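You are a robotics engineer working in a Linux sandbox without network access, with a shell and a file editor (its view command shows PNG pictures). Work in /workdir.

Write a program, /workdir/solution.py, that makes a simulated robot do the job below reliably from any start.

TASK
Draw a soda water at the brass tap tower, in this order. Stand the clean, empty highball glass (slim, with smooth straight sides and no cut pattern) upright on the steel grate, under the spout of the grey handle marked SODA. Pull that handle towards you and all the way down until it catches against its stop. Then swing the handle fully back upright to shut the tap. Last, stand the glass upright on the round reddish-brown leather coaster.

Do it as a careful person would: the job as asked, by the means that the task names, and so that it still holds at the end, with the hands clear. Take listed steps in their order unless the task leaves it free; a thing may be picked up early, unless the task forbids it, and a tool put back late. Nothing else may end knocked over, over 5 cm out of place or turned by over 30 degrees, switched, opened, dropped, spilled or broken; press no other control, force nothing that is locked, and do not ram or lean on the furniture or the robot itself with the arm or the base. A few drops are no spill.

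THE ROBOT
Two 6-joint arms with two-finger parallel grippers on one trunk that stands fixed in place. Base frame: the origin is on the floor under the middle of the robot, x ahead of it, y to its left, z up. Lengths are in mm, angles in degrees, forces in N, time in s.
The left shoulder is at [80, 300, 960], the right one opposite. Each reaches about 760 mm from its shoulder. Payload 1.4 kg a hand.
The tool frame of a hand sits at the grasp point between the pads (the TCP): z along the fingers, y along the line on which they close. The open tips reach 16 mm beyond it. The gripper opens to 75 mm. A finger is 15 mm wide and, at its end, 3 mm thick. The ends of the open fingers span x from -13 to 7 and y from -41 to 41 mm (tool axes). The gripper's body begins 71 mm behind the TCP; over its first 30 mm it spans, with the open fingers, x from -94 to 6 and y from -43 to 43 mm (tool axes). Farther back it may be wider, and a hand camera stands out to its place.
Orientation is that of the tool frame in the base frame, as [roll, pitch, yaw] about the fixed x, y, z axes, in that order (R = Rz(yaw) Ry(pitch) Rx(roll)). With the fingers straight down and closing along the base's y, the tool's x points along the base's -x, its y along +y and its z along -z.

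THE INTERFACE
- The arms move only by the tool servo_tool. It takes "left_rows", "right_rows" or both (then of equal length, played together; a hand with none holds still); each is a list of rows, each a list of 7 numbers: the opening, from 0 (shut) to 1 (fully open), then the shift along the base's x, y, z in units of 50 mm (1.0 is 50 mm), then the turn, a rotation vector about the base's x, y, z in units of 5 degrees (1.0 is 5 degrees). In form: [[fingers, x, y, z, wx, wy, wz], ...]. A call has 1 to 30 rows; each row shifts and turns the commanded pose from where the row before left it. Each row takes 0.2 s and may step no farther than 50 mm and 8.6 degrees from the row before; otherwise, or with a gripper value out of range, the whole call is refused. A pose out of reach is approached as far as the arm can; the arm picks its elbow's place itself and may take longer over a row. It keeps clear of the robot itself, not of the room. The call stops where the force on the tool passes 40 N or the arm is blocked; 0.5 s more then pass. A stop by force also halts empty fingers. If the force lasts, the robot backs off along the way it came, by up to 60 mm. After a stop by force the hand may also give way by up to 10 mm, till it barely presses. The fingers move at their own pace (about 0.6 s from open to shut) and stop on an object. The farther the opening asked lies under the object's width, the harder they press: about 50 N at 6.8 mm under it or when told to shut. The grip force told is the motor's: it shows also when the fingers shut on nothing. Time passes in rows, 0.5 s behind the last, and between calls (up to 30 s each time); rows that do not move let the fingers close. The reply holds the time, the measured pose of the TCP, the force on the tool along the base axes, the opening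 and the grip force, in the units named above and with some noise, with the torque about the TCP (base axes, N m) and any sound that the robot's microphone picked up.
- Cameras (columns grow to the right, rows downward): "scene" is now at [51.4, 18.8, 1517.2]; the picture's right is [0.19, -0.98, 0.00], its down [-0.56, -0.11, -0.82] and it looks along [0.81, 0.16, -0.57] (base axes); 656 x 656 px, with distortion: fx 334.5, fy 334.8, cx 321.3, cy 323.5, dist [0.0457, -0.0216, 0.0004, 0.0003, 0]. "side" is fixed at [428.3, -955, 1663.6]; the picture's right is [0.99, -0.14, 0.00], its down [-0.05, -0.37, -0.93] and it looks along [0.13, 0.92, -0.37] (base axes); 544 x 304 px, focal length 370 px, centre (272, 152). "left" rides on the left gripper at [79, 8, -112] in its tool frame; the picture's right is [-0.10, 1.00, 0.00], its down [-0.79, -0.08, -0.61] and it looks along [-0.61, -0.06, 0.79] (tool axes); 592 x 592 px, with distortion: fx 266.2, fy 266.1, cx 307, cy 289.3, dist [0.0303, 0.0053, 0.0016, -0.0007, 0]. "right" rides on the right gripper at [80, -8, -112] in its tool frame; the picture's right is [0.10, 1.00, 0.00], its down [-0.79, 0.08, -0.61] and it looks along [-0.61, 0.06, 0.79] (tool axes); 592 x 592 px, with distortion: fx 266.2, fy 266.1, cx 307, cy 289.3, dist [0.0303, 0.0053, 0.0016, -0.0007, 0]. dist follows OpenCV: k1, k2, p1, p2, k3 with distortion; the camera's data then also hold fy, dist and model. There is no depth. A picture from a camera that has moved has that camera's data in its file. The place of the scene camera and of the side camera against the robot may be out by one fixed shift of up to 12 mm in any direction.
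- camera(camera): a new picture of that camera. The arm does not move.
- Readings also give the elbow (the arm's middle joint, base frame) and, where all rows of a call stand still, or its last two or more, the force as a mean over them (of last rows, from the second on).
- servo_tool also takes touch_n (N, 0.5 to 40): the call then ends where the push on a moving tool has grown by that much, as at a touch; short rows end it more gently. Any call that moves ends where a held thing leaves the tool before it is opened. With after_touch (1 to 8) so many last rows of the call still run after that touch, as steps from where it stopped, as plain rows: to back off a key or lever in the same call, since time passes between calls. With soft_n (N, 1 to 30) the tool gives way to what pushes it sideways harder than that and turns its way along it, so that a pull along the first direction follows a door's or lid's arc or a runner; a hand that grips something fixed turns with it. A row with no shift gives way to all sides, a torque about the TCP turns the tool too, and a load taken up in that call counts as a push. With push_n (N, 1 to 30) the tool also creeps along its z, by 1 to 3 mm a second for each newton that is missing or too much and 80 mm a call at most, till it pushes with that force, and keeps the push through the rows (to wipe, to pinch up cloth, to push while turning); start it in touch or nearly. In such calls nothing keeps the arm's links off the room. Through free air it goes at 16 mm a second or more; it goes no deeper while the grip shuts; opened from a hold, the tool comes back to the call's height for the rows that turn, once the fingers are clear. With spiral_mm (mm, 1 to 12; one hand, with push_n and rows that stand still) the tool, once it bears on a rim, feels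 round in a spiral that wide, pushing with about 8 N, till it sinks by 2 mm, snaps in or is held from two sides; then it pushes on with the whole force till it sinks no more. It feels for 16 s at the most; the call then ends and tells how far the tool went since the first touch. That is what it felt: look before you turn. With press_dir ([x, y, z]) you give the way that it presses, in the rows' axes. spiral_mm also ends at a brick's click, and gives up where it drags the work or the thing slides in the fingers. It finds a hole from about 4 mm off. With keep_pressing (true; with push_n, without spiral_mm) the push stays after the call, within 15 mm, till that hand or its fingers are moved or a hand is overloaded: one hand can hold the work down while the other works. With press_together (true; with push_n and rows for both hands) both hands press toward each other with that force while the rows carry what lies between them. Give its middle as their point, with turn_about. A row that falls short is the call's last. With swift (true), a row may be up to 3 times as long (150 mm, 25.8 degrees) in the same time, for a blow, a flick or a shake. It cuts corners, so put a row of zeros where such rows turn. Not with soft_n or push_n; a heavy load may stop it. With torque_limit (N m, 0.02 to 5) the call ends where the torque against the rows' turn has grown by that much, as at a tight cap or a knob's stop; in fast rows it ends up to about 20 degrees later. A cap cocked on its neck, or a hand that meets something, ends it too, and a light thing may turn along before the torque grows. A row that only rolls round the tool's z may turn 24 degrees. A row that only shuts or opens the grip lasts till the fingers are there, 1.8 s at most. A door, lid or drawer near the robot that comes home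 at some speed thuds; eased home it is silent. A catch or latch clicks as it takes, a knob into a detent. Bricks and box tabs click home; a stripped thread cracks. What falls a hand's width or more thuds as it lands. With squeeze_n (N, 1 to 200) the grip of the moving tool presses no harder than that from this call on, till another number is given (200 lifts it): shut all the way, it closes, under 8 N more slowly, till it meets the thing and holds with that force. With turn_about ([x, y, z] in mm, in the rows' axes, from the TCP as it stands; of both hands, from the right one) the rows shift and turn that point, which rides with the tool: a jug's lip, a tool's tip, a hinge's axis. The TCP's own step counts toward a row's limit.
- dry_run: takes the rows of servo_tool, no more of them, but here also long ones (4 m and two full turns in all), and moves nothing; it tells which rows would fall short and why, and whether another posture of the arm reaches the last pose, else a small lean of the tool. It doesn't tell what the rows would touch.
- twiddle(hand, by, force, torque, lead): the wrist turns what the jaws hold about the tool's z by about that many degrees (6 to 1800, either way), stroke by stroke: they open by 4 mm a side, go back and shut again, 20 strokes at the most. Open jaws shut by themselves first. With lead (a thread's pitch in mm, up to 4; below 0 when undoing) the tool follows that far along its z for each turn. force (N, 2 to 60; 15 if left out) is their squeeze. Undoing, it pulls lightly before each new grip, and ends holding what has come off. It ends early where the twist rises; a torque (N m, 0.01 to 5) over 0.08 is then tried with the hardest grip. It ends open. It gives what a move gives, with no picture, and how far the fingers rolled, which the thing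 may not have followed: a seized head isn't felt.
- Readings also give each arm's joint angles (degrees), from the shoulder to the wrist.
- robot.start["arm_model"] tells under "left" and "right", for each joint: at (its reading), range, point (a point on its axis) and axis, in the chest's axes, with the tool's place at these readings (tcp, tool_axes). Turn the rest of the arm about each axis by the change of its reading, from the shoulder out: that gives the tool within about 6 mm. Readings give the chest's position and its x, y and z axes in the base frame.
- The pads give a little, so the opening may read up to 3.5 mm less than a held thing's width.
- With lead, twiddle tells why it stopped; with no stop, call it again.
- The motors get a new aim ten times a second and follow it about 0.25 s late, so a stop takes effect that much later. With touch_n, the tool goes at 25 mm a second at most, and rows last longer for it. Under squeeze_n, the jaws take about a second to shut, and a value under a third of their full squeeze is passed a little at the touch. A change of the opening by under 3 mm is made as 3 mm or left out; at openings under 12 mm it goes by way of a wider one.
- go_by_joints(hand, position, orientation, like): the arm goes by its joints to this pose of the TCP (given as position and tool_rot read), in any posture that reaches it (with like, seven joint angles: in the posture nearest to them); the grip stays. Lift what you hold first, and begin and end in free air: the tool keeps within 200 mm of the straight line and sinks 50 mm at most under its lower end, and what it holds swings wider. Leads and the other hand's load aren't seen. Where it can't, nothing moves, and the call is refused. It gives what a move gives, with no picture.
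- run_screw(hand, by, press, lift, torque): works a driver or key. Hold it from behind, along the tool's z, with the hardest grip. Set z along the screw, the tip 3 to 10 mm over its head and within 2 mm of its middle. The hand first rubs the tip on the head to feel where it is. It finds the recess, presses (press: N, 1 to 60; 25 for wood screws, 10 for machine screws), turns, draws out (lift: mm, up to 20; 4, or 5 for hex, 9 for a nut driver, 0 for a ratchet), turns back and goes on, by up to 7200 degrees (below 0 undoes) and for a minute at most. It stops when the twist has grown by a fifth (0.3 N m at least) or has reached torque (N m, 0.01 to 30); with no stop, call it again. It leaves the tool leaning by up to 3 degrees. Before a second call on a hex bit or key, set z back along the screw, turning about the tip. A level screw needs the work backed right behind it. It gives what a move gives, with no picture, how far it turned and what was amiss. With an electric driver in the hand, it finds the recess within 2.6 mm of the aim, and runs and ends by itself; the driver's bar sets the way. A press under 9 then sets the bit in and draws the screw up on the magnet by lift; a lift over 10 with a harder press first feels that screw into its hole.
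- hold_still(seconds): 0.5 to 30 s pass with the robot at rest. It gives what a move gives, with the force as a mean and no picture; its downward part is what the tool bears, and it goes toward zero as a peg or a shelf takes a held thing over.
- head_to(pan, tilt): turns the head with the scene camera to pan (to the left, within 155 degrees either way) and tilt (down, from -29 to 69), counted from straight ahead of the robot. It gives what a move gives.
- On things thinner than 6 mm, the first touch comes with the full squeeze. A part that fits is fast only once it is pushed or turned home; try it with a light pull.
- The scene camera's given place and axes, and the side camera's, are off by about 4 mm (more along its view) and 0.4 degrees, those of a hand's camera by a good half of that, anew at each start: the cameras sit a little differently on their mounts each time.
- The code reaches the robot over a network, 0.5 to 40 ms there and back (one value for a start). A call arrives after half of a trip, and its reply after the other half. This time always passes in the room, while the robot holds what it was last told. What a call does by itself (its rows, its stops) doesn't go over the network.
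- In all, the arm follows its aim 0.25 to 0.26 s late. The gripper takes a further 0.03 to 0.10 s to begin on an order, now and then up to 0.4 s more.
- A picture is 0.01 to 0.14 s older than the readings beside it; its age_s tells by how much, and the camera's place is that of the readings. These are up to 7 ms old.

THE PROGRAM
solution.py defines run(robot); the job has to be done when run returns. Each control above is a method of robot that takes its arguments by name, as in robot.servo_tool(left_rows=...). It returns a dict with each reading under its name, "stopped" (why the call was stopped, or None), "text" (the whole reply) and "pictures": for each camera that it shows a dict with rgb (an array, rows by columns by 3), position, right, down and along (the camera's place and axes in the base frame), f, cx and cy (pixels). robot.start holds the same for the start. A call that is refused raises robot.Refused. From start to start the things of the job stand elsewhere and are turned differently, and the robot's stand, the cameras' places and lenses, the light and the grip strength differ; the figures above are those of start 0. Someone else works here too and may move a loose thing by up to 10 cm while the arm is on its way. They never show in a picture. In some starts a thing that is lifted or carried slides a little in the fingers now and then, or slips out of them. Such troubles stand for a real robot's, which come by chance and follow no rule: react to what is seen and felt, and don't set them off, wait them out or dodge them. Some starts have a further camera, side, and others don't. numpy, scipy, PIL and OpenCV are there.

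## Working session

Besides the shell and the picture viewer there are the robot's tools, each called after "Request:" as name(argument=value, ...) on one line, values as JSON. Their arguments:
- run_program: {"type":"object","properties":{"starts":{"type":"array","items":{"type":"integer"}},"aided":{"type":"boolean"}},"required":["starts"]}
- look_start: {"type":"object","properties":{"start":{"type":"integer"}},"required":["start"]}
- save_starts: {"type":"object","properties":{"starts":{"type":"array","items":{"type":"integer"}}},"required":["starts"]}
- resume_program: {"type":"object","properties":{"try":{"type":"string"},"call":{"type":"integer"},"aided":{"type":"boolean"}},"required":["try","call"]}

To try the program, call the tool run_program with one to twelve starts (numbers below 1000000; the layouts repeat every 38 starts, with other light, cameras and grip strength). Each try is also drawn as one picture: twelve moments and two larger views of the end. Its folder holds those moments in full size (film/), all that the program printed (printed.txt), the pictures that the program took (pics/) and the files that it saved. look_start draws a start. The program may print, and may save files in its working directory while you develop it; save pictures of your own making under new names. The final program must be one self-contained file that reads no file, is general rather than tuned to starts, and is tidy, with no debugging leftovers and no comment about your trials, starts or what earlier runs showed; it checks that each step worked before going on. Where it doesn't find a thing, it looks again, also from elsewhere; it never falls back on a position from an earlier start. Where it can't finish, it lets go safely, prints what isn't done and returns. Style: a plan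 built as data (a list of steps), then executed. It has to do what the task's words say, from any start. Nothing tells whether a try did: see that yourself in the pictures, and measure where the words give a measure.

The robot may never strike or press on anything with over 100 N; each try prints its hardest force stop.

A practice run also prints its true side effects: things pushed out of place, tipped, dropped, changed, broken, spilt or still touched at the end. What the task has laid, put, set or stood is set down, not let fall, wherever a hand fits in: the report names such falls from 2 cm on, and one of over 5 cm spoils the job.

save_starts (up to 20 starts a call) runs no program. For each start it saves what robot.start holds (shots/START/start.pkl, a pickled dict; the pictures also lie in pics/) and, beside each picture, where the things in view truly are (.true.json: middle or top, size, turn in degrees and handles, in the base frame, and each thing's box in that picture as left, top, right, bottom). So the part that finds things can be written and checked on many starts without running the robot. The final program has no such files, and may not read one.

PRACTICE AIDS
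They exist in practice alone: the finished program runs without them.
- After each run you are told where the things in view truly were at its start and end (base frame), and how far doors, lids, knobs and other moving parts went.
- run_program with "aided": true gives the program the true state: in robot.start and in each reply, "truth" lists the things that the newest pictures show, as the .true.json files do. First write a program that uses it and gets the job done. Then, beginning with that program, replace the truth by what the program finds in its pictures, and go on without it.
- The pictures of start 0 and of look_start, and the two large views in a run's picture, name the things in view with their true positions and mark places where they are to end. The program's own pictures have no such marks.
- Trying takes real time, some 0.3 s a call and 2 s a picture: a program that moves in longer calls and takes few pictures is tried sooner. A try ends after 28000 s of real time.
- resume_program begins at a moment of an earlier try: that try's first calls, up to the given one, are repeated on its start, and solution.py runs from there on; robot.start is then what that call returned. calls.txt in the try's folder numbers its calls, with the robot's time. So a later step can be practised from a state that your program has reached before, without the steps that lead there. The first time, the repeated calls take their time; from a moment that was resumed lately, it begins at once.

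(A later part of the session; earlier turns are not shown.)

Request:
run_program(starts=[0,2,6,14,19,25,31,34], aided=true)

```text
start 0: the program ran to its end; ended at 27 s after 30 calls; force stops 0; side effects: none; picture: runs/006_start0/film.png
truly, at the start (base frame, mm): highball glass middle [694.0, 139.0, 1023.0], turned -174.0 degrees; soda tap stand top [560.0, 270.0, 962.0], turned -90.0 degrees; soda tap middle [630.0, 270.0, 1324.0], turned to 0.0 degrees (shut 0.0, open 40.0); coaster middle [708.0, -89.0, 952.0], turned -118.0 degrees; glass washer power switch middle [395.0, -400.0, 854.0], turned to 36.0 degrees (shut 0.0, open 36.0); napkin bundle middle [568.0, -487.0, 1040.0], turned 70.0 degrees; whisky bottle middle [540.0, -654.0, 1077.0], turned 78.0 degrees; glass washer wash key middle [404.0, -730.0, 855.0], slid to -0.0 (shut 0.0, open 3.0); water glass middle [600.0, -499.0, 1003.0], turned 90.0 degrees; tab marker middle [445.0, -798.0, 970.0], turned 90.0 degrees; glass washer drain key middle [404.0, -810.0, 855.0], slid to -0.0 (shut 0.0, open 3.0); whisky bottle middle [547.0, -755.0, 1076.0], turned 80.0 degrees; tonic tap middle [630.0, 400.0, 1324.0], turned to 0.0 degrees (shut 0.0, open 40.0)
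truly, at the end (base frame, mm): highball glass middle [694.0, 139.0, 1023.0], turned -174.0 degrees; soda tap stand top [560.0, 270.0, 962.0], turned -90.0 degrees; soda tap middle [630.0, 270.0, 1324.0], turned to 0.0 degrees (shut 0.0, open 40.0); coaster middle [708.0, -89.0, 952.0], turned -118.0 degrees; tonic tap middle [630.0, 400.0, 1324.0], turned to 0.0 degrees (shut 0.0, open 40.0); pale ale tap middle [630.0, 530.0, 1324.0], turned to 0.0 degrees (shut 0.0, open 40.0); napkin bundle middle [568.0, -487.0, 1040.0], turned 70.0 degrees; used shot glass middle [684.0, -244.0, 980.0], turned 127.0 degrees; water glass middle [600.0, -499.0, 1003.0], turned 90.0 degrees; used rocks glass middle [696.0, -311.0, 994.0], turned 114.0 degrees; glass washer power switch middle [395.0, -400.0, 854.0], turned to 36.0 degrees (shut 0.0, open 36.0); used cut glass middle [774.0, -270.0, 1038.0], turned 171.0 degrees; used straw middle [732.0, -509.0, 1075.0], turned 90.0 degrees
truly, parts that move: soda tap turns from 0 (shut) to 40 (open) degrees: 0 at the start, 0 to 0 on the way, 0 at the end; glass washer power switch turns from 0 (shut) to 36 (open) degrees: 36 at the start, 36 to 36 on the way, 36 at the end; glass washer wash key slides from 0 (shut) to 3 (open) mm: -0 at the start, -0 to -0 on the way, -0 at the end; glass washer drain key slides from 0 (shut) to 3 (open) mm: -0 at the start, -0 to -0 on the way, -0 at the end; tonic tap turns from 0 (shut) to 40 (open) degrees: 0 at the start, 0 to 0 on the way, 0 at the end; pale ale tap turns from 0 (shut) to 40 (open) degrees: 0 at the start, 0 to 0 on the way, 0 at the end
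6.3 right cmd [ 529.6   25.1 1150. ] err [-2.6 -4.  -2.3] [-0.3  0.4 -0.1] F [-6.7, -6.1, -5.4] T [-0.04, 0.03, 0.08] w 75.0 0.0 q [34. 21. 68. 22. 90. -0.] None {}
7.7 right cmd [ 602.6   75.7 1055. ] err [-0.   0.2  1.5] [-0.2  0.2 -0.1] F [-11.1, -7.9, -3.6] T [-0.11, 0.11, 0.01] w 75.0 0.1 q [35. 43. 55. 13. 90.  0.] None {}
8.4 right cmd [ 602.6   75.7 1055. ] err [1.2 0.9 3.8] [ 0.2 -0.2  0. ] F [-3.2, -2.1, -1.0] T [-0.07, 0.08, -0.01] w 75.0 0.1 q [35. 43. 55. 12. 90.  0.] None {}
10.1 right cmd [ 529.6   25.1 1200. ] err [  5.    3.  -14.6] [-0.3  0.3  0.1] F [-6.4, -4.8, -7.5] T [0.03, -0.11, 0.07] w 75.0 0.1 q [35. 28. 48. 34. 90. -0.] None {}
11.7 right cmd [ 395.1   82.1 1230. ] err [-0.7  0.2  8.4] [0.4 0.  0.2] F [5.1, 5.9, 8.3] T [-0.06, 0.12, 0.04] w 75.0 0.0 q [49. 10. 65. 30. 90.  0.] None {}
13.2 right cmd [ 480.9  179.8 1230. ] err [-4.7 -3.2  2.8] [ 0.4 -0.1 -0.1] F [-3.8, -4.5, -2.6] T [-0.05, 0.11, 0.0] w 75.0 0.1 q [49. 31. 52.  7. 90.  0.] None {}
16.9 right cmd [ 400.9 -268.4 1230. ] err [3.8 4.  1.3] [-0.4 -0.9  0.2] F [1.9, 1.0, 4.7] T [-0.03, -0.03, -0.01] w 75.0 0.2 q [  6. -21.  90.  40.  91.  -0.] None {}
19.7 left cmd [ 389.4  280.2 1150. ] err [-1.4  3.4  0.1] [0.2 0.3 0.5] F [2.1, -1.0, 3.8] T [0.01, 0.11, 0.03] w 75.0 0.0 q [  3. -31. 114.  27.  90.  -0.] None {}
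21.0 left cmd [ 460.2  276.  1075. ] err [ 2.1 -0.6  4.9] [-0.1 -0.6 -0.3] F [0.4, -0.4, 3.4] T [0.06, 0.09, 0.02] w 75.0 0.0 q [  3. -18. 124.   3.  90.  -0.] None {}
22.4 left cmd [ 530.1  271.8 1075. ] err [-5.2 -0.7 -6.8] [ 0.   0.7 -0.4] F [-6.3, 1.3, -3.9] T [0.0, -0.01, -0.09] w 75.0 0.0 q [  3.  -3. 114.   0.  90.  -0.] None {}
23.9 left cmd [ 389.4  280.2 1150. ] err [ 5.2 -2.1  3.4] [ 0.2 -0.6 -0.1] F [1.7, 0.6, 2.0] T [0.0, -0.08, -0.02] w 75.0 0.1 q [  4. -30. 114.  26.  91.  -0.] None {}
25.8 left cmd [ 480.  270. 1340.] err [-2.5  2.3 -7.1] [-0.3  0.9 -0. ] F [-3.6, 0.1, -5.2] T [-0.01, 0.06, -0.02] w 75.0 0.0 q [  6. -12.  81.  16.  96.  -0.] None {}
27.2 left cmd [ 570.  270. 1350.] err [ 1.6 -2.8 -1.3] [-0.3  0.2  0.3] F [-3.2, -0.4, -2.7] T [-0.03, 0.06, 0.04] w 75.0 0.1 q [  6.   4.  78. -10.  96.  -2.] None {}

start 2: the program ran to its end; ended at 26 s after 30 calls; force stops 0; side effects: none; picture: runs/006_start2/film.png
truly, at the start (base frame, mm): highball glass middle [511.0, -19.0, 1023.0], turned 174.0 degrees; soda tap stand top [560.0, 170.0, 962.0], turned -90.0 degrees; soda tap middle [630.0, 170.0, 1324.0], turned to 0.0 degrees (shut 0.0, open 40.0); coaster middle [592.0, -142.0, 952.0], turned 147.0 degrees; glass washer power switch middle [395.0, -500.0, 854.0], turned to 36.0 degrees (shut 0.0, open 36.0); napkin bundle middle [568.0, -587.0, 1040.0], turned 70.0 degrees; soda bottle middle [220.0, 620.0, 900.0], turned 90.0 degrees; water glass middle [600.0, -599.0, 1003.0], turned 90.0 degrees; rinser star middle [510.0, 630.0, 975.0], slid to -0.0 (shut 0.0, open 8.0); whisky bottle middle [540.0, -754.0, 1077.0], turned 78.0 degrees; tonic tap middle [630.0, 300.0, 1324.0], turned to 0.0 degrees (shut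 0.0, open 40.0); glass washer wash key middle [404.0, -830.0, 855.0], slid to -0.0 (shut 0.0, open 3.0)
truly, at the end (base frame, mm): highball glass middle [511.0, -19.0, 1023.0], turned 174.0 degrees; soda tap stand top [560.0, 170.0, 962.0], turned -90.0 degrees; soda tap middle [630.0, 170.0, 1324.0], turned to 0.0 degrees (shut 0.0, open 40.0); coaster middle [592.0, -142.0, 952.0], turned 147.0 degrees; tonic tap middle [630.0, 300.0, 1324.0], turned to 0.0 degrees (shut 0.0, open 40.0); pale ale tap middle [630.0, 430.0, 1324.0], turned to 0.0 degrees (shut 0.0, open 40.0); used shot glass middle [684.0, -344.0, 980.0], turned 127.0 degrees; napkin bundle middle [568.0, -587.0, 1040.0], turned 70.0 degrees; used rocks glass middle [696.0, -411.0, 994.0], turned 114.0 degrees; used cut glass middle [774.0, -370.0, 1038.0], turned 171.0 degrees
truly, parts that move: soda tap turns from 0 (shut) to 40 (open) degrees: 0 at the start, 0 to 0 on the way, 0 at the end; glass washer power switch turns from 0 (shut) to 36 (open) degrees: 36 at the start, 36 to 36 on the way, 36 at the end; rinser star slides from 0 (shut) to 8 (open) mm: -0 at the start, -0 to -0 on the way, -0 at the end; tonic tap turns from 0 (shut) to 40 (open) degrees: 0 at the start, 0 to 0 on the way, 0 at the end; glass washer wash key slides from 0 (shut) to 3 (open) mm: -0 at the start, -0 to -0 on the way, -0 at the end; pale ale tap turns from 0 (shut) to 40 (open) degrees: 0 at the start, 0 to 0 on the way, 0 at the end
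4.5 right cmd [ 341.3 -124.8 1150. ] err [ 0.9 -1.1 -2.3] [-0.4  0.4 -0.1] F [2.2, -1.9, -1.4] T [0.01, -0.06, 0.08] w 75.0 0.0 q [ 32. -31. 114.  27.  90.  -0.] None {}
5.9 right cmd [ 417.6  -77.2 1055. ] err [0.5 1.1 5.9] [ 0.4 -0.7 -0. ] F [-0.7, -0.2, 2.9] T [-0.08, 0.13, 0.01] w 75.0 0.1 q [ 32. -13. 125.  -3.  90.   0.] None {}
6.8 right cmd [ 451.6  -56.  1055. ] err [-3.2 -1.6 -7.7] [-0.4  0.7 -0.1] F [-5.1, -2.8, -1.8] T [-0.05, 0.11, -0.03] w 75.0 0.1 q [ 32.  -4. 119.  -4.  90.   0.] None {}
8.8 right cmd [ 341.3 -124.8 1200. ] err [ 3.4  1.2 -0.8] [ 0.1  0.  -0.1] F [-0.5, 1.2, -2.7] T [0.05, -0.09, -0.02] w 75.0 0.1 q [ 32. -26. 100.  36.  90.   0.] None {}
10.2 right cmd [ 3.778e+02 -1.200e+00  1.230e+03] err [-2.7 -3.1  1.3] [-0.1  0.2  0.2] F [0.2, -0.2, 1.2] T [-0.08, 0.12, -0.04] w 75.0 0.1 q [43. -7. 84. 28. 90.  0.] None {}
11.7 right cmd [ 472.6   87.8 1230. ] err [-1.1  0.4  2.1] [ 0.4 -0.2  0.1] F [-4.5, -5.0, -3.0] T [-0.04, 0.08, 0.01] w 75.0 0.1 q [43. 13. 78. -1. 90.  0.] None {}
14.9 right cmd [ 400.9 -268.4 1230. ] err [3.1 4.2 3.9] [-0.  -0.9  0.4] F [-1.2, 1.9, -1.9] T [0.04, -0.14, -0.02] w 75.0 0.0 q [  6. -20.  89.  41.  90.   0.] None {}
17.6 left cmd [ 379.4  217.  1150. ] err [-1.2  0.6  0.2] [-0.   0.4 -0. ] F [3.0, 0.9, 5.5] T [-0.03, 0.12, -0.1] w 75.0 0.1 q [ 14. -31. 114.  27.  90.   0.] None {}
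19.1 left cmd [ 463.2  195.2 1075. ] err [-0.6 -0.1  4.1] [-0.3 -0.7  0.1] F [2.3, -0.5, 3.1] T [0.03, 0.08, 0.02] w 75.0 0.1 q [ 15. -15. 122.   2.  90.   0.] None {}
20.4 left cmd [ 531.   177.5 1075. ] err [-2.5 -1.  -7.3] [ 0.1  0.8 -0. ] F [-8.1, 2.9, -3.4] T [0.02, -0.04, -0.02] w 75.0 0.0 q [ 15.   1. 109.   0.  90.   0.] None {}
22.1 left cmd [ 379.4  217.  1150. ] err [ 5.5 -0.4  7.4] [-0.3 -1.4  0.1] F [2.2, 0.2, 4.7] T [-0.01, -0.07, -0.02] w 75.0 0.0 q [ 14. -31. 114.  25.  90.  -0.] None {}
24.1 left cmd [ 480.  170. 1340.] err [-3.4  0.5 -9.6] [ 0.3  1.8 -0.3] F [-2.6, 2.4, -4.2] T [0.01, 0.05, -0.06] w 75.0 0.1 q [ 27.  -6.  76.  16. 117.  -2.] None {}
25.5 left cmd [ 570.  170. 1350.] err [-1.5 -1.5  2.6] [-0.4 -0.5  0.3] F [-1.2, 0.8, 0.8] T [0.04, 0.15, -0.02] w 75.0 0.1 q [ 21.   8.  73. -11. 111.  -7.] None {}

start 6: the program ran to its end; ended at 24 s after 30 calls; force stops 0; side effects: none; picture: runs/006_start6/film.png
truly, at the start (base frame, mm): highball glass middle [499.0, -155.0, 1023.0], turned 9.0 degrees; soda tap stand top [510.0, 120.0, 962.0], turned -90.0 degrees; soda tap middle [580.0, 120.0, 1324.0], turned to 0.0 degrees (shut 0.0, open 40.0); coaster middle [713.0, -149.0, 952.0], turned 55.0 degrees; glass washer power switch middle [345.0, -550.0, 854.0], turned to 36.0 degrees (shut 0.0, open 36.0); rinser star middle [460.0, 580.0, 975.0], slid to -0.0 (shut 0.0, open 8.0); napkin bundle middle [518.0, -637.0, 1040.0], turned 70.0 degrees; soda bottle middle [170.0, 570.0, 900.0], turned 90.0 degrees; water glass middle [550.0, -649.0, 1003.0], turned 90.0 degrees; tonic tap middle [580.0, 250.0, 1324.0], turned to 0.0 degrees (shut 0.0, open 40.0); pale ale tap middle [580.0, 380.0, 1324.0], turned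 to 0.0 degrees (shut 0.0, open 40.0); used shot glass middle [634.0, -394.0, 980.0], turned 127.0 degrees; used rocks glass middle [646.0, -461.0, 994.0], turned 114.0 degrees; whisky bottle middle [490.0, -804.0, 1077.0], turned 78.0 degrees
truly, at the end (base frame, mm): highball glass middle [499.0, -155.0, 1023.0], turned 9.0 degrees; soda tap stand top [510.0, 120.0, 962.0], turned -90.0 degrees; soda tap middle [580.0, 120.0, 1324.0], turned to 0.0 degrees (shut 0.0, open 40.0); coaster middle [713.0, -149.0, 952.0], turned 55.0 degrees; tonic tap middle [580.0, 250.0, 1324.0], turned to 0.0 degrees (shut 0.0, open 40.0); pale ale tap middle [580.0, 380.0, 1324.0], turned to 0.0 degrees (shut 0.0, open 40.0); used shot glass middle [634.0, -394.0, 980.0], turned 127.0 degrees; used rocks glass middle [646.0, -461.0, 994.0], turned 114.0 degrees; used cut glass middle [724.0, -420.0, 1038.0], turned 171.0 degrees; napkin bundle middle [518.0, -637.0, 1040.0], turned 70.0 degrees
truly, parts that move: soda tap turns from 0 (shut) to 40 (open) degrees: 0 at the start, 0 to 0 on the way, 0 at the end; glass washer power switch turns from 0 (shut) to 36 (open) degrees: 36 at the start, 36 to 36 on the way, 36 at the end; rinser star slides from 0 (shut) to 8 (open) mm: -0 at the start, -0 to -0 on the way, -0 at the end; tonic tap turns from 0 (shut) to 40 (open) degrees: 0 at the start, 0 to 0 on the way, 0 at the end; pale ale tap turns from 0 (shut) to 40 (open) degrees: 0 at the start, 0 to 0 on the way, 0 at the end
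4.4 right cmd [ 373.3 -196.5 1150. ] err [ 0.8 -1.3 -1.3] [-0.4  0.2 -0. ] F [2.0, -0.7, 2.6] T [-0.1, 0.11, 0.05] w 75.1 0.1 q [ 18. -31. 115.  27.  90.  -0.] None {}
5.5 right cmd [ 394.6 -189.5 1055. ] err [-0.8  2.1  6.1] [ 0.2 -0.7  0.1] F [0.6, -0.5, 3.3] T [-0.09, 0.14, -0.02] w 75.1 0.1 q [ 19. -30. 135.   4.  90.   0.] None {}
6.6 right cmd [ 432.5 -177.  1055. ] err [-3.2 -0.3 -9. ] [-0.1  0.8  0.3] F [-4.4, -1.4, -1.4] T [-0.07, 0.09, 0.01] w 75.1 0.1 q [ 18. -20. 132.  -1.  90.   0.] None {}
8.4 right cmd [ 373.3 -196.5 1200. ] err [5.4 0.7 1.3] [ 0.1 -0.1 -0.4] F [-1.5, 0.5, -4.8] T [0.07, -0.13, -0.03] w 75.1 0.1 q [ 18. -26.  99.  36.  90.   0.] None {}
9.9 right cmd [ 327.2  -50.6 1230. ] err [-5.3 -1.6 -0.7] [-0.1  0.3  0.1] F [-1.6, -1.7, -5.3] T [0.02, 0.02, -0.03] w 75.1 0.1 q [ 44. -21.  94.  32.  90.   0.] None {}
11.5 right cmd [ 422.3   38.1 1230. ] err [-0.4 -3.4  2.4] [-0.  -0.  -0.3] F [-5.1, -3.6, -4.1] T [-0.06, 0.0, -0.08] w 75.1 0.0 q [43. -3. 95. -2. 90. -0.] None {}
14.0 right cmd [ 400.9 -268.4 1230. ] err [ 6.4  4.  -0.6] [ 0.  -0.6  0.4] F [0.2, 1.7, 0.2] T [0.03, -0.09, -0.05] w 75.1 0.1 q [  6. -20.  90.  40.  90.   0.] None {}
16.8 left cmd [ 366.4  177.4 1150. ] err [1.4 0.8 1.1] [0.1 0.4 0.3] F [1.6, 0.5, 2.4] T [0.02, 0.09, -0.03] w 75.1 0.0 q [ 22. -31. 114.  27.  90.   0.] None {}
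17.9 left cmd [ 417.2  157.1 1075. ] err [-1.4 -0.1  4.4] [-0.2 -0.6 -0.1] F [0.2, 1.7, 3.9] T [0.05, 0.14, -0.1] w 75.1 0.1 q [ 22. -22. 127.   5.  90.   0.] None {}
19.3 left cmd [ 482.1  131.1 1075. ] err [-2.7  1.  -7.9] [ 0.2  0.6 -0.1] F [-4.3, 1.8, -2.3] T [0.01, 0.04, 0.0] w 75.1 0.0 q [ 22.  -6. 117.   0.  90.   0.] None {}
20.9 left cmd [ 366.4  177.4 1150. ] err [ 3.4 -1.3  3.7] [-0.3 -0.8 -0.1] F [1.8, -2.4, 2.0] T [-0.06, -0.13, 0.06] w 75.1 0.2 q [ 22. -31. 114.  26.  90.   0.] None {}
23.0 left cmd [ 430.  120. 1340.] err [-1.5  0.1 -4.4] [ 0.1  0.9 -0.3] F [-2.0, 3.9, -6.9] T [-0.04, -0.02, -0.07] w 75.1 0.1 q [ 42.  -8.  78.  14. 132.  -4.] None {}
24.2 left cmd [ 520.  120. 1350.] err [-3.2  2.1  6.1] [-0.5 -0.6  0.3] F [0.5, -1.1, 4.0] T [0.06, 0.16, 0.05] w 75.1 0.1 q [ 32.   3.  79. -14. 121. -11.] None {}

start 14: the program ran to its end; ended at 26 s after 30 calls; force stops 0; side effects: none; picture: runs/006_start14/film.png
truly, at the start (base frame, mm): highball glass middle [510.0, -86.0, 1023.0], turned 107.0 degrees; soda tap stand top [560.0, 170.0, 962.0], turned -90.0 degrees; soda tap middle [630.0, 170.0, 1324.0], turned to 0.0 degrees (shut 0.0, open 40.0); coaster middle [770.0, -61.0, 952.0], turned -127.0 degrees; glass washer power switch middle [395.0, -500.0, 854.0], turned to 36.0 degrees (shut 0.0, open 36.0); napkin bundle middle [568.0, -587.0, 1040.0], turned 70.0 degrees; soda bottle middle [220.0, 620.0, 900.0], turned 90.0 degrees; rinser star middle [510.0, 630.0, 975.0], slid to -0.0 (shut 0.0, open 8.0); water glass middle [600.0, -599.0, 1003.0], turned 90.0 degrees; whisky bottle middle [540.0, -754.0, 1077.0], turned 78.0 degrees; tonic tap middle [630.0, 300.0, 1324.0], turned to 0.0 degrees (shut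 0.0, open 40.0); glass washer wash key middle [404.0, -830.0, 855.0], slid to -0.0 (shut 0.0, open 3.0); pale ale tap middle [630.0, 430.0, 1324.0], turned to 0.0 degrees (shut 0.0, open 40.0)
truly, at the end (base frame, mm): highball glass middle [510.0, -86.0, 1023.0], turned 107.0 degrees; soda tap stand top [560.0, 170.0, 962.0], turned -90.0 degrees; soda tap middle [630.0, 170.0, 1324.0], turned to 0.0 degrees (shut 0.0, open 40.0); coaster middle [770.0, -61.0, 952.0], turned -127.0 degrees; tonic tap middle [630.0, 300.0, 1324.0], turned to 0.0 degrees (shut 0.0, open 40.0); pale ale tap middle [630.0, 430.0, 1324.0], turned to 0.0 degrees (shut 0.0, open 40.0); napkin bundle middle [568.0, -587.0, 1040.0], turned 70.0 degrees; used shot glass middle [684.0, -344.0, 980.0], turned 127.0 degrees; used rocks glass middle [696.0, -411.0, 994.0], turned 114.0 degrees
truly, parts that move: soda tap turns from 0 (shut) to 40 (open) degrees: 0 at the start, 0 to 0 on the way, 0 at the end; glass washer power switch turns from 0 (shut) to 36 (open) degrees: 36 at the start, 36 to 36 on the way, 36 at the end; rinser star slides from 0 (shut) to 8 (open) mm: -0 at the start, -0 to -0 on the way, -0 at the end; tonic tap turns from 0 (shut) to 40 (open) degrees: 0 at the start, 0 to 0 on the way, 0 at the end; glass washer wash key slides from 0 (shut) to 3 (open) mm: -0 at the start, -0 to -0 on the way, -0 at the end; pale ale tap turns from 0 (shut) to 40 (open) degrees: 0 at the start, 0 to 0 on the way, 0 at the end
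4.7 right cmd [ 358.  -158.3 1150. ] err [-0.  -1.   0.7] [-0.3  0.4 -0. ] F [3.4, -0.9, 2.9] T [0.02, 0.09, 0.03] w 75.0 0.0 q [ 25. -31. 114.  28.  90.  -0.] None {}
6.2 right cmd [ 410.7 -133.2 1055. ] err [-1.1  1.4  4.6] [ 0.2 -0.7 -0.1] F [1.3, 0.6, 4.1] T [-0.07, 0.11, 0.02] w 75.0 0.1 q [ 26. -21. 131.  -0.  90.   0.] None {}
7.3 right cmd [ 446.8 -116.1 1055. ] err [ -4.1  -1.  -10.2] [-0.2  0.9  0.2] F [-5.4, -1.5, -2.4] T [-0.03, 0.04, -0.01] w 75.0 0.1 q [ 25. -11. 126.  -4.  90.   0.] None {}
9.1 right cmd [ 358.  -158.3 1200. ] err [7.3 1.6 3.9] [ 0.1 -0.6 -0.2] F [0.2, 0.1, -2.5] T [0.07, -0.09, 0.0] w 75.0 0.1 q [ 25. -25.  99.  36.  90.  -0.] None {}
10.6 right cmd [ 3.778e+02 -1.200e+00  1.230e+03] err [-2.5 -2.6  1.9] [-0.1  0.3 -0.2] F [-2.8, -3.5, -6.5] T [0.07, 0.03, -0.03] w 75.0 0.0 q [43. -7. 83. 29. 90.  0.] None {}
12.2 right cmd [ 472.6   87.8 1230. ] err [-3.2  1.2 -2.2] [-0.2  0.4  0.2] F [-5.9, -4.3, -4.0] T [0.0, 0.08, -0.04] w 75.0 0.0 q [44. 13. 78. -0. 90.  0.] None {}
15.3 right cmd [ 400.9 -268.4 1230. ] err [5.  0.5 4. ] [-0.4 -1.5  0.5] F [2.6, 2.2, 4.5] T [0.05, 0.01, -0.07] w 75.0 0.1 q [  5. -21.  89.  40.  90.  -1.] None {}
17.9 left cmd [ 379.4  217.  1150. ] err [ 0.   1.6 -0.6] [0.1 0.6 0.5] F [3.1, 0.1, 4.7] T [0.07, 0.09, 0.02] w 75.0 0.1 q [ 14. -31. 114.  28.  90.   0.] None {}
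19.2 left cmd [ 463.2  195.2 1075. ] err [-0.7 -0.1  7.3] [-0.5 -1.1 -0.3] F [-1.3, 0.8, 2.2] T [0.02, 0.1, 0.02] w 75.0 0.0 q [ 14. -15. 122.   2.  90.   0.] None {}
20.6 left cmd [ 531.   177.5 1075. ] err [-2.6 -0.6 -6.3] [ 0.1  0.3 -0.1] F [-4.3, 1.7, -3.1] T [-0.01, -0.03, -0.01] w 75.0 0.2 q [ 15.   1. 110.  -0.  90.  -0.] None {}
22.3 left cmd [ 379.4  217.  1150. ] err [ 4.7 -2.2  1.4] [ 0.1 -0.   0.1] F [3.1, -1.7, 3.9] T [-0.06, -0.09, 0.07] w 75.0 0.0 q [ 15. -30. 114.  26.  90.   0.] None {}
24.5 left cmd [ 480.  170. 1340.] err [-2.2  2.4 -2.9] [-0.1  0.6 -0.3] F [-3.6, 2.7, -6.9] T [-0.08, -0.05, -0.01] w 75.0 0.1 q [ 27.  -6.  76.  15. 116.  -2.] None {}
25.6 left cmd [ 570.  170. 1350.] err [-2.  -0.2  0.5] [ 0.1 -0.1  0.2] F [0.7, -1.3, 0.8] T [0.05, 0.14, 0.03] w 75.0 0.1 q [ 21.   8.  74. -11. 110.  -7.] None {}

start 19: the program ran to its end; ended at 24 s after 30 calls; force stops 0; side effects: none; picture: runs/006_start19/film.png
truly, at the start (base frame, mm): highball glass middle [437.0, -41.0, 1023.0], turned 26.0 degrees; soda tap stand top [510.0, 120.0, 962.0], turned -90.0 degrees; soda tap middle [580.0, 120.0, 1324.0], turned to 0.0 degrees (shut 0.0, open 40.0); coaster middle [683.0, -77.0, 952.0], turned -74.0 degrees; glass washer power switch middle [345.0, -550.0, 854.0], turned to 36.0 degrees (shut 0.0, open 36.0); rinser star middle [460.0, 580.0, 975.0], slid to -0.0 (shut 0.0, open 8.0); napkin bundle middle [518.0, -637.0, 1040.0], turned 70.0 degrees; soda bottle middle [170.0, 570.0, 900.0], turned 90.0 degrees; water glass middle [550.0, -649.0, 1003.0], turned 90.0 degrees; tonic tap middle [580.0, 250.0, 1324.0], turned to 0.0 degrees (shut 0.0, open 40.0); pale ale tap middle [580.0, 380.0, 1324.0],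 turned to 0.0 degrees (shut 0.0, open 40.0); used shot glass middle [634.0, -394.0, 980.0], turned 127.0 degrees; used rocks glass middle [646.0, -461.0, 994.0], turned 114.0 degrees; whisky bottle middle [490.0, -804.0, 1077.0], turned 78.0 degrees
truly, at the end (base frame, mm): highball glass middle [437.0, -41.0, 1023.0], turned 26.0 degrees; soda tap stand top [510.0, 120.0, 962.0], turned -90.0 degrees; soda tap middle [580.0, 120.0, 1324.0], turned to 0.0 degrees (shut 0.0, open 40.0); coaster middle [683.0, -77.0, 952.0], turned -74.0 degrees; tonic tap middle [580.0, 250.0, 1324.0], turned to 0.0 degrees (shut 0.0, open 40.0); pale ale tap middle [580.0, 380.0, 1324.0], turned to 0.0 degrees (shut 0.0, open 40.0); used shot glass middle [634.0, -394.0, 980.0], turned 127.0 degrees; used rocks glass middle [646.0, -461.0, 994.0], turned 114.0 degrees; used cut glass middle [724.0, -420.0, 1038.0], turned 171.0 degrees; napkin bundle middle [518.0, -637.0, 1040.0], turned 70.0 degrees
truly, parts that move: soda tap turns from 0 (shut) to 40 (open) degrees: 0 at the start, 0 to 0 on the way, 0 at the end; glass washer power switch turns from 0 (shut) to 36 (open) degrees: 36 at the start, 36 to 36 on the way, 36 at the end; rinser star slides from 0 (shut) to 8 (open) mm: -0 at the start, -0 to -0 on the way, -0 at the end; tonic tap turns from 0 (shut) to 40 (open) degrees: 0 at the start, 0 to 0 on the way, 0 at the end; pale ale tap turns from 0 (shut) to 40 (open) degrees: 0 at the start, 0 to 0 on the way, 0 at the end
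4.6 right cmd [ 332.  -113.1 1150. ] err [-0.7 -2.7 -0.7] [-0.7  0.2  0.1] F [1.7, -1.6, 0.9] T [-0.03, 0.01, 0.1] w 75.0 0.0 q [ 34. -31. 114.  28.  90.  -1.] None {}
6.0 right cmd [ 346.3 -103.3 1055. ] err [0.8 0.8 4.6] [ 0.7 -0.5 -0.1] F [3.3, 1.7, 3.2] T [-0.04, 0.12, -0.01] w 75.0 0.0 q [ 34. -31. 136.   4.  90.   0.] None {}
7.0 right cmd [ 379.3  -80.6 1055. ] err [-1.9 -0.2 -8.6] [-0.2  0.6 -0.1] F [-3.9, -3.3, -2.5] T [-0.01, 0.07, 0.02] w 75.0 0.0 q [ 35. -21. 132.  -1.  90.   0.] None {}
8.7 right cmd [ 332.  -113.1 1200. ] err [4.3 3.8 0.8] [-0.1  0.1  0.1] F [2.8, 2.6, 2.8] T [-0.04, 0.05, -0.04] w 75.0 0.1 q [ 35. -25.  99.  36.  90.   0.] None {}
9.7 right cmd [ 327.2  -50.6 1230. ] err [-0.9 -4.3 -2.3] [-0.1  0.4 -0.1] F [-2.5, -2.8, -6.0] T [-0.03, 0.04, 0.02] w 75.0 0.0 q [ 42. -21.  94.  32.  90.   0.] None {}
11.3 right cmd [ 422.3   38.1 1230. ] err [-3.5  2.   5.3] [ 0.4 -0.5 -0. ] F [-0.6, -1.8, 0.6] T [-0.08, 0.16, 0.02] w 75.0 0.0 q [44. -3. 94. -2. 91. -0.] None {}
13.9 right cmd [ 400.9 -268.4 1230. ] err [ 4.9  2.3 -1.2] [-0.5 -0.6  0.3] F [1.9, 1.4, 1.7] T [-0.03, -0.12, -0.02] w 75.0 0.0 q [  6. -20.  90.  40.  90.  -0.] None {}
16.7 left cmd [ 366.4  177.4 1150. ] err [-1.2  2.6  1.2] [0.1 0.6 0.2] F [1.0, 0.2, 0.9] T [0.01, 0.01, 0.03] w 75.0 0.0 q [ 21. -31. 114.  28.  90.   0.] None {}
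17.9 left cmd [ 417.2  157.1 1075. ] err [-0.9  0.3  3.2] [-0.4 -0.7 -0.1] F [0.3, 0.9, 2.5] T [0.03, 0.15, -0.01] w 75.0 0.0 q [ 22. -22. 127.   4.  90.   0.] None {}
19.3 left cmd [ 482.1  131.1 1075. ] err [-1.2  0.1 -9.5] [0.3 0.8 0. ] F [-5.3, 2.3, -2.6] T [0.02, 0.12, -0.01] w 75.0 0.1 q [ 22.  -6. 116.   0.  90.   0.] None {}
20.9 left cmd [ 366.4  177.4 1150. ] err [ 6.  -4.2  3.8] [ 0.1 -0.5 -0.1] F [1.8, -1.9, 1.7] T [-0.02, 0.02, 0.05] w 75.0 0.1 q [ 22. -30. 113.  26.  90.  -0.] None {}
22.9 left cmd [ 430.  120. 1340.] err [-3.   2.2 -2.3] [ 0.1  0.5 -0.2] F [-0.8, 2.0, -2.5] T [0.01, 0.08, -0.05] w 75.0 0.0 q [ 42.  -8.  78.  14. 132.  -4.] None {}
24.2 left cmd [ 520.  120. 1350.] err [-2.8 -0.8  6.3] [-0.2 -0.4  0.3] F [-3.6, 0.9, -2.1] T [-0.06, 0.08, 0.07] w 75.0 0.2 q [ 32.   3.  78. -13. 121. -11.] None {}

start 25: the program ran to its end; ended at 27 s after 30 calls; force stops 0; side effects: none; picture: runs/006_start25/film.png
truly, at the start (base frame, mm): highball glass middle [532.0, 193.0, 1023.0], turned 73.0 degrees; soda tap stand top [510.0, 320.0, 962.0], turned -90.0 degrees; soda tap middle [580.0, 320.0, 1324.0], turned to 0.0 degrees (shut 0.0, open 40.0); coaster middle [597.0, -14.0, 952.0], turned 115.0 degrees; glass washer power switch middle [345.0, -350.0, 854.0], turned to 36.0 degrees (shut 0.0, open 36.0); napkin bundle middle [518.0, -437.0, 1040.0], turned 70.0 degrees; whisky bottle middle [490.0, -604.0, 1077.0], turned 78.0 degrees; glass washer wash key middle [354.0, -680.0, 855.0], slid to -0.0 (shut 0.0, open 3.0); water glass middle [550.0, -449.0, 1003.0], turned 90.0 degrees; tab marker middle [395.0, -748.0, 970.0], turned 90.0 degrees; whisky bottle middle [497.0, -705.0, 1076.0], turned 80.0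 degrees; glass washer drain key middle [354.0, -760.0, 855.0], slid to -0.0 (shut 0.0, open 3.0); used rocks glass middle [607.0, -591.0, 994.0], turned 100.0 degrees; tonic tap middle [580.0, 450.0, 1324.0], turned to 0.0 degrees (shut 0.0, open 40.0); used straw middle [682.0, -459.0, 1075.0], turned 90.0 degrees
truly, at the end (base frame, mm): highball glass middle [532.0, 193.0, 1023.0], turned 73.0 degrees; soda tap stand top [510.0, 320.0, 962.0], turned -90.0 degrees; soda tap middle [580.0, 320.0, 1324.0], turned to 0.0 degrees (shut 0.0, open 40.0); coaster middle [597.0, -14.0, 952.0], turned 115.0 degrees; tonic tap middle [580.0, 450.0, 1324.0], turned to 0.0 degrees (shut 0.0, open 40.0); napkin bundle middle [518.0, -437.0, 1040.0], turned 70.0 degrees; pale ale tap middle [580.0, 580.0, 1324.0], turned to 0.0 degrees (shut 0.0, open 40.0); water glass middle [550.0, -449.0, 1003.0], turned 90.0 degrees; used rocks glass middle [646.0, -261.0, 994.0], turned 114.0 degrees; used shot glass middle [634.0, -194.0, 980.0], turned 127.0 degrees; used straw middle [682.0, -459.0, 1075.0], turned 90.0 degrees; used cut glass middle [724.0, -220.0, 1038.0], turned 171.0 degrees; glass washer power switch middle [345.0, -350.0, 854.0], turned to 36.0 degrees (shut 0.0, open 36.0); whisky bottle middle [490.0, -604.0, 1077.0], turned 78.0 degrees; spent garnish middle [713.0, -489.0, 1065.0], turned 93.0 degrees; used straw middle [748.0, -424.0, 1074.0], turned 95.0 degrees
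truly, parts that move: soda tap turns from 0 (shut) to 40 (open) degrees: 0 at the start, 0 to 0 on the way, 0 at the end; glass washer power switch turns from 0 (shut) to 36 (open) degrees: 36 at the start, 36 to 36 on the way, 36 at the end; glass washer wash key slides from 0 (shut) to 3 (open) mm: -0 at the start, -0 to -0 on the way, -0 at the end; glass washer drain key slides from 0 (shut) to 3 (open) mm: -0 at the start, -0 to -0 on the way, -0 at the end; tonic tap turns from 0 (shut) to 40 (open) degrees: 0 at the start, 0 to 0 on the way, 0 at the end; pale ale tap turns from 0 (shut) to 40 (open) degrees: 0 at the start, 0 to 0 on the way, 0 at the end
6.4 right cmd [ 393.7   48.5 1150. ] err [ 1.3 -2.2 -1.3] [-0.4  0.  -0.1] F [1.9, 2.0, 3.3] T [-0.07, 0.13, -0.02] w 75.0 0.2 q [46.  1. 92. 18. 90. -0.] None {}
7.7 right cmd [ 455.9  113.5 1055. ] err [-2.9  0.4 -0.4] [-0.2  0.1  0.2] F [-3.2, -3.7, -0.1] T [-0.14, 0.03, 0.03] w 75.0 0.0 q [46. 20. 91. -0. 90.  0.] None {}
8.9 right cmd [ 483.6  142.4 1055. ] err [1.2 1.7 4. ] [ 0.7 -0.7 -0. ] F [-7.1, -6.1, -3.3] T [0.06, -0.09, -0.04] w 75.0 0.1 q [46. 29. 77.  3. 90.  0.] None {}
10.6 right cmd [ 393.7   48.5 1200. ] err [ 4.1  0.5 -7.9] [-0.5  0.6  0.1] F [-0.7, -0.1, -3.3] T [0.05, -0.09, -0.08] w 75.0 0.0 q [46.  5. 76. 29. 90. -0.] None {}
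11.9 right cmd [ 363.2  117.7 1230. ] err [-3.4 -2.6  4. ] [ 0.3 -0.   0. ] F [-0.6, 0.9, 1.4] T [-0.1, 0.02, -0.03] w 75.0 0.0 q [54. 10. 65. 29. 90.  0.] None {}
13.6 right cmd [ 439.5  222.9 1230. ] err [-2.7  0.4  1.1] [-0.1  0.4 -0.2] F [-7.4, -10.3, -7.1] T [-0.03, 0.0, -0.03] w 75.0 0.1 q [54. 36. 44. 10. 90.  0.] None {}
17.9 right cmd [ 400.9 -268.4 1230. ] err [4.2 4.5 2.9] [-0.  -1.   0.3] F [-0.9, 1.8, -1.3] T [0.07, -0.12, -0.08] w 75.0 0.1 q [  6. -20.  89.  40.  91.   0.] None {}
20.5 left cmd [ 389.7  314.7 1150. ] err [-0.3 -0.2 -0.5] [ 0.5  0.5 -0. ] F [1.5, 0.3, 1.0] T [0.06, 0.05, 0.01] w 75.0 0.0 q [ -2. -31. 114.  27.  90.  -0.] None {}
21.6 left cmd [ 410.1  315.6 1075. ] err [-0.6 -1.1  2.8] [-0.2 -0.7 -0.2] F [2.4, -1.0, 2.5] T [-0.01, 0.11, 0.02] w 75.0 0.1 q [ -3. -31. 132.   8.  90.   0.] None {}
23.0 left cmd [ 480.   318.7 1075. ] err [-1.2  0.6 -3.5] [-0.   0.3  0.2] F [-5.0, 0.2, -4.5] T [-0.01, 0.07, -0.08] w 75.0 0.0 q [ -3. -14. 122.   2.  90.   0.] None {}
24.3 left cmd [ 389.7  314.7 1150. ] err [ 2.8 -0.2 -2.2] [-0.   0.2  0.3] F [0.4, -0.5, -2.5] T [0.0, -0.08, 0.0] w 75.0 0.1 q [ -2. -31. 115.  26.  90.   0.] None {}
26.1 left cmd [ 430.  320. 1340.] err [-2.  -0.9 -0.9] [ 0.1  0.4 -0.1] F [-2.6, -1.6, -6.9] T [0.03, -0.05, 0.04] w 75.0 0.1 q [ -6. -20.  86.  20.  84.   0.] None {}
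27.4 left cmd [ 520.  320. 1350.] err [-2.9  1.6  7.9] [ 0.1 -1.1 -0.3] F [0.1, 1.7, 4.5] T [-0.01, 0.11, -0.05] w 75.0 0.1 q [ -4.  -8.  88. -10.  86.   2.] None {}

start 31: the program ran to its end; ended at 26 s after 30 calls; force stops 0; side effects: none; picture: runs/006_start31/film.png
truly, at the start (base frame, mm): highball glass middle [672.0, -79.0, 1023.0], turned 79.0 degrees; soda tap stand top [560.0, 120.0, 962.0], turned -90.0 degrees; soda tap middle [630.0, 120.0, 1324.0], turned to 0.0 degrees (shut 0.0, open 40.0); coaster middle [541.0, -178.0, 952.0], turned -31.0 degrees; glass washer power switch middle [395.0, -550.0, 854.0], turned to 36.0 degrees (shut 0.0, open 36.0); soda bottle middle [220.0, 570.0, 900.0], turned 90.0 degrees; rinser star middle [510.0, 580.0, 975.0], slid to -0.0 (shut 0.0, open 8.0); napkin bundle middle [568.0, -637.0, 1040.0], turned 70.0 degrees; water glass middle [600.0, -649.0, 1003.0], turned 90.0 degrees; tonic tap middle [630.0, 250.0, 1324.0], turned to 0.0 degrees (shut 0.0, open 40.0); pale ale tap middle [630.0, 380.0, 1324.0], turned to 0.0 degrees (shut 0.0, open 40.0)
truly, at the end (base frame, mm): highball glass middle [672.0, -79.0, 1023.0], turned 79.0 degrees; soda tap stand top [560.0, 120.0, 962.0], turned -90.0 degrees; soda tap middle [630.0, 120.0, 1324.0], turned to 0.0 degrees (shut 0.0, open 40.0); coaster middle [541.0, -178.0, 952.0], turned -31.0 degrees; tonic tap middle [630.0, 250.0, 1324.0], turned to 0.0 degrees (shut 0.0, open 40.0); pale ale tap middle [630.0, 380.0, 1324.0], turned to 0.0 degrees (shut 0.0, open 40.0); used shot glass middle [684.0, -394.0, 980.0], turned 127.0 degrees; used rocks glass middle [696.0, -461.0, 994.0], turned 114.0 degrees
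truly, parts that move: soda tap turns from 0 (shut) to 40 (open) degrees: 0 at the start, 0 to 0 on the way, 0 at the end; glass washer power switch turns from 0 (shut) to 36 (open) degrees: 36 at the start, 36 to 36 on the way, 36 at the end; rinser star slides from 0 (shut) to 8 (open) mm: -0 at the start, -0 to -0 on the way, -0 at the end; tonic tap turns from 0 (shut) to 40 (open) degrees: 0 at the start, 0 to 0 on the way, 0 at the end; pale ale tap turns from 0 (shut) to 40 (open) degrees: 0 at the start, 0 to 0 on the way, 0 at the end
5.1 right cmd [ 483.9 -146.9 1150. ] err [ 0.7 -3.7 -5.7] [-0.7  0.4 -0.1] F [3.4, 0.8, 4.0] T [-0.04, 0.09, 0.03] w 75.0 0.0 q [19. -6. 99. 18. 90. -1.] None {}
6.5 right cmd [ 568.5 -116.4 1055. ] err [-2.4  2.4  5.8] [ 0.4 -0.4  0.3] F [-1.8, -2.0, 1.2] T [-0.04, 0.06, 0.1] w 75.0 0.0 q [20. 13. 99. -2. 90.  0.] None {}
7.7 right cmd [ 606.2 -102.8 1055. ] err [1.2 1.1 2.5] [ 0.4 -0.6 -0.1] F [-7.0, -3.0, -2.0] T [-0.01, -0.06, 0.0] w 75.0 0.0 q [20. 22. 88. -0. 90.  0.] None {}
9.4 right cmd [ 483.9 -146.9 1200. ] err [ 2.1  1.4 -4.7] [-0.1  0.7  0. ] F [3.3, 1.1, 1.4] T [0.05, -0.08, 0.0] w 75.0 0.1 q [20. -2. 83. 30. 90.  0.] None {}
11.0 right cmd [ 368.6  -40.8 1230. ] err [ 1.4 -2.3  3.1] [ 0.   0.  -0.5] F [1.3, -1.0, 1.0] T [0.0, 0.07, 0.09] w 75.0 0.0 q [ 40. -13.  88.  30.  90.   0.] None {}
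12.6 right cmd [ 468.1   42.8 1230. ] err [-6.1 -3.3 -3.7] [-0.6  0.4  0.3] F [-4.6, -4.6, -5.5] T [-0.11, 0.08, 0.01] w 75.0 0.0 q [40.  4. 88. -2. 90. -0.] None {}
15.4 right cmd [ 400.9 -268.4 1230. ] err [4.8 6.3 1.9] [-0.1 -0.7  0.4] F [-1.5, -0.4, -4.5] T [0.01, -0.1, 0.0] w 75.0 0.0 q [  7. -20.  89.  41.  91.   0.] None {}
18.2 left cmd [ 371.8  187.7 1150. ] err [1.4 2.8 0.8] [0.1 0.5 0.6] F [0.7, 1.0, 1.1] T [-0.02, 0.06, -0.01] w 75.0 0.0 q [ 19. -30. 114.  27.  90.   0.] None {}
19.6 left cmd [ 465.9  153.9 1075. ] err [-2.3 -1.8  4.9] [-0.3 -0.6 -0.3] F [0.4, 1.5, 3.7] T [0.04, 0.11, -0.07] w 75.0 0.1 q [ 20. -12. 120.   2.  90.   0.] None {}
21.0 left cmd [ 531.8  130.2 1075. ] err [-0.7 -1.1 -7.1] [ 0.   0.1 -0.2] F [-6.4, 1.9, -2.1] T [-0.03, 0.02, 0.01] w 75.0 0.1 q [ 20.   4. 106.  -1.  90.   0.] None {}
22.8 left cmd [ 371.8  187.7 1150. ] err [ 3.  -0.6  5.4] [-0.3 -0.6 -0.1] F [1.3, -0.2, 2.9] T [-0.03, -0.08, -0.01] w 75.0 0.1 q [ 20. -30. 114.  26.  90.  -0.] None {}
25.0 left cmd [ 480.  120. 1340.] err [-3.8  1.1 -5.3] [0.1 1.2 0.1] F [-3.0, 3.0, -5.2] T [-0.01, 0.08, -0.08] w 75.0 0.0 q [ 36.   0.  71.  15. 126.  -3.] None {}
26.2 left cmd [ 570.  120. 1350.] err [-0.2 -2.3  0.9] [-0.1  0.3  0.1] F [-7.2, 3.8, -7.0] T [-0.03, 0.12, 0.04] w 75.0 0.1 q [ 28.  14.  66. -10. 117.  -9.] None {}

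start 34: the program ran to its end; ended at 28 s after 30 calls; force stops 0; side effects: none; picture: runs/006_start34/film.png
truly, at the start (base frame, mm): highball glass middle [713.0, 76.0, 1023.0], turned -106.0 degrees; soda tap stand top [560.0, 170.0, 962.0], turned -90.0 degrees; soda tap middle [630.0, 170.0, 1324.0], turned to 0.0 degrees (shut 0.0, open 40.0); coaster middle [686.0, -55.0, 952.0], turned -113.0 degrees; glass washer power switch middle [395.0, -500.0, 854.0], turned to 36.0 degrees (shut 0.0, open 36.0); napkin bundle middle [568.0, -587.0, 1040.0], turned 70.0 degrees; soda bottle middle [220.0, 620.0, 900.0], turned 90.0 degrees; water glass middle [600.0, -599.0, 1003.0], turned 90.0 degrees; rinser star middle [510.0, 630.0, 975.0], slid to -0.0 (shut 0.0, open 8.0); whisky bottle middle [540.0, -754.0, 1077.0], turned 78.0 degrees; tonic tap middle [630.0, 300.0, 1324.0], turned to 0.0 degrees (shut 0.0, open 40.0); glass washer wash key middle [404.0, -830.0, 855.0], slid to -0.0 (shut 0.0, open 3.0)
truly, at the end (base frame, mm): highball glass middle [713.0, 76.0, 1023.0], turned -106.0 degrees; soda tap stand top [560.0, 170.0, 962.0], turned -90.0 degrees; soda tap middle [630.0, 170.0, 1324.0], turned to 0.0 degrees (shut 0.0, open 40.0); coaster middle [686.0, -55.0, 952.0], turned -113.0 degrees; tonic tap middle [630.0, 300.0, 1324.0], turned to 0.0 degrees (shut 0.0, open 40.0); pale ale tap middle [630.0, 430.0, 1324.0], turned to 0.0 degrees (shut 0.0, open 40.0); used shot glass middle [684.0, -344.0, 980.0], turned 127.0 degrees; used rocks glass middle [696.0, -411.0, 994.0], turned 114.0 degrees; used cut glass middle [774.0, -370.0, 1038.0], turned 171.0 degrees
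truly, parts that move: soda tap turns from 0 (shut) to 40 (open) degrees: 0 at the start, 0 to 0 on the way, 0 at the end; glass washer power switch turns from 0 (shut) to 36 (open) degrees: 36 at the start, 36 to 36 on the way, 36 at the end; rinser star slides from 0 (shut) to 8 (open) mm: -0 at the start, -0 to -0 on the way, -0 at the end; tonic tap turns from 0 (shut) to 40 (open) degrees: 0 at the start, 0 to 0 on the way, 0 at the end; glass washer wash key slides from 0 (shut) to 3 (open) mm: -0 at the start, -0 to -0 on the way, -0 at the end; pale ale tap turns from 0 (shut) to 40 (open) degrees: 0 at the start, 0 to 0 on the way, 0 at the end
6.2 right cmd [ 539.7  -23.8 1150. ] err [-1.2 -3.6 -0.5] [-0.5  0.5 -0.2] F [-7.0, -3.7, -5.2] T [-0.05, -0.01, -0.03] w 75.1 0.0 q [30. 17. 72. 22. 90. -0.] None {}
7.8 right cmd [ 617.7   21.1 1055. ] err [1.4 1.7 3.2] [ 0.2 -0.3  0.1] F [-11.5, -7.2, -3.7] T [-0.04, -0.05, 0.04] w 75.1 0.1 q [30. 38. 63.  8. 90.  0.] None {}
8.7 right cmd [ 632.    29.3 1055. ] err [ 0.8 -0.8  2.9] [ 0.7 -1.  -0.1] F [-12.7, -6.9, -3.9] T [0.05, -0.14, -0.05] w 75.1 0.0 q [30. 42. 58. 10. 90.  0.] None {}
10.5 right cmd [ 539.7  -23.8 1200. ] err [  2.1   4.3 -15.5] [-0.8  1.4  0.1] F [6.4, 2.7, 3.3] T [0.04, -0.01, 0.03] w 75.1 0.0 q [30. 23. 55. 34. 90.  0.] None {}
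12.3 right cmd [ 3.778e+02 -1.200e+00  1.230e+03] err [-1.3 -1.   8.2] [ 0.1  0.1 -0.1] F [3.4, 2.0, 4.9] T [-0.02, 0.01, 0.02] w 75.1 0.1 q [43. -6. 81. 30. 90.  0.] None {}
13.9 right cmd [ 472.6   87.8 1230. ] err [-4.5 -0.8 -2.4] [0.1 0.2 0.2] F [-1.8, -2.6, -1.6] T [-0.08, 0.16, 0.05] w 75.1 0.1 q [44. 12. 79. -1. 90.  0.] None {}
16.9 right cmd [ 400.9 -268.4 1230. ] err [3.7 2.7 8.4] [-0.1 -1.5  0.4] F [1.8, 1.5, 2.8] T [0.04, -0.08, 0.0] w 75.1 0.1 q [  6. -20.  88.  41.  90.  -0.] None {}
19.7 left cmd [ 379.4  217.  1150. ] err [-1.4  0.   1. ] [0.  0.4 0.1] F [-0.8, 2.5, -0.9] T [0.0, 0.05, -0.03] w 75.1 0.0 q [ 15. -31. 114.  28.  90.   0.] None {}
21.1 left cmd [ 463.2  195.2 1075. ] err [ 0.6 -1.7  2.1] [-0.3 -0.5  0.1] F [0.1, -0.4, 3.0] T [0.03, 0.15, 0.01] w 75.1 0.0 q [ 15. -14. 122.   2.  90.   0.] None {}
22.5 left cmd [ 531.   177.5 1075. ] err [-2.4  0.7 -4.2] [-0.1  0.3 -0.2] F [-5.0, 0.6, -2.7] T [-0.04, 0.03, 0.06] w 75.1 0.0 q [ 14.   1. 110.   0.  90.   0.] None {}
24.2 left cmd [ 379.4  217.  1150. ] err [ 7.4 -0.4  5.6] [-0.2 -1.1 -0.1] F [3.3, 0.5, 3.9] T [-0.05, -0.11, -0.05] w 75.1 0.0 q [ 14. -30. 114.  25.  89.  -0.] None {}
26.2 left cmd [ 480.  170. 1340.] err [-5.2  2.8 -8. ] [0.3 1.7 0. ] F [-2.9, 2.2, -6.2] T [-0.04, -0.02, -0.07] w 75.1 0.0 q [ 27.  -6.  76.  16. 117.  -2.] None {}
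27.6 left cmd [ 570.  170. 1350.] err [-0.9 -1.7  0.8] [-0.2 -0.1  0.5] F [-5.2, 1.9, -5.2] T [-0.02, 0.09, 0.06] w 75.1 0.1 q [ 22.   9.  73. -11. 111.  -7.] None {}
```

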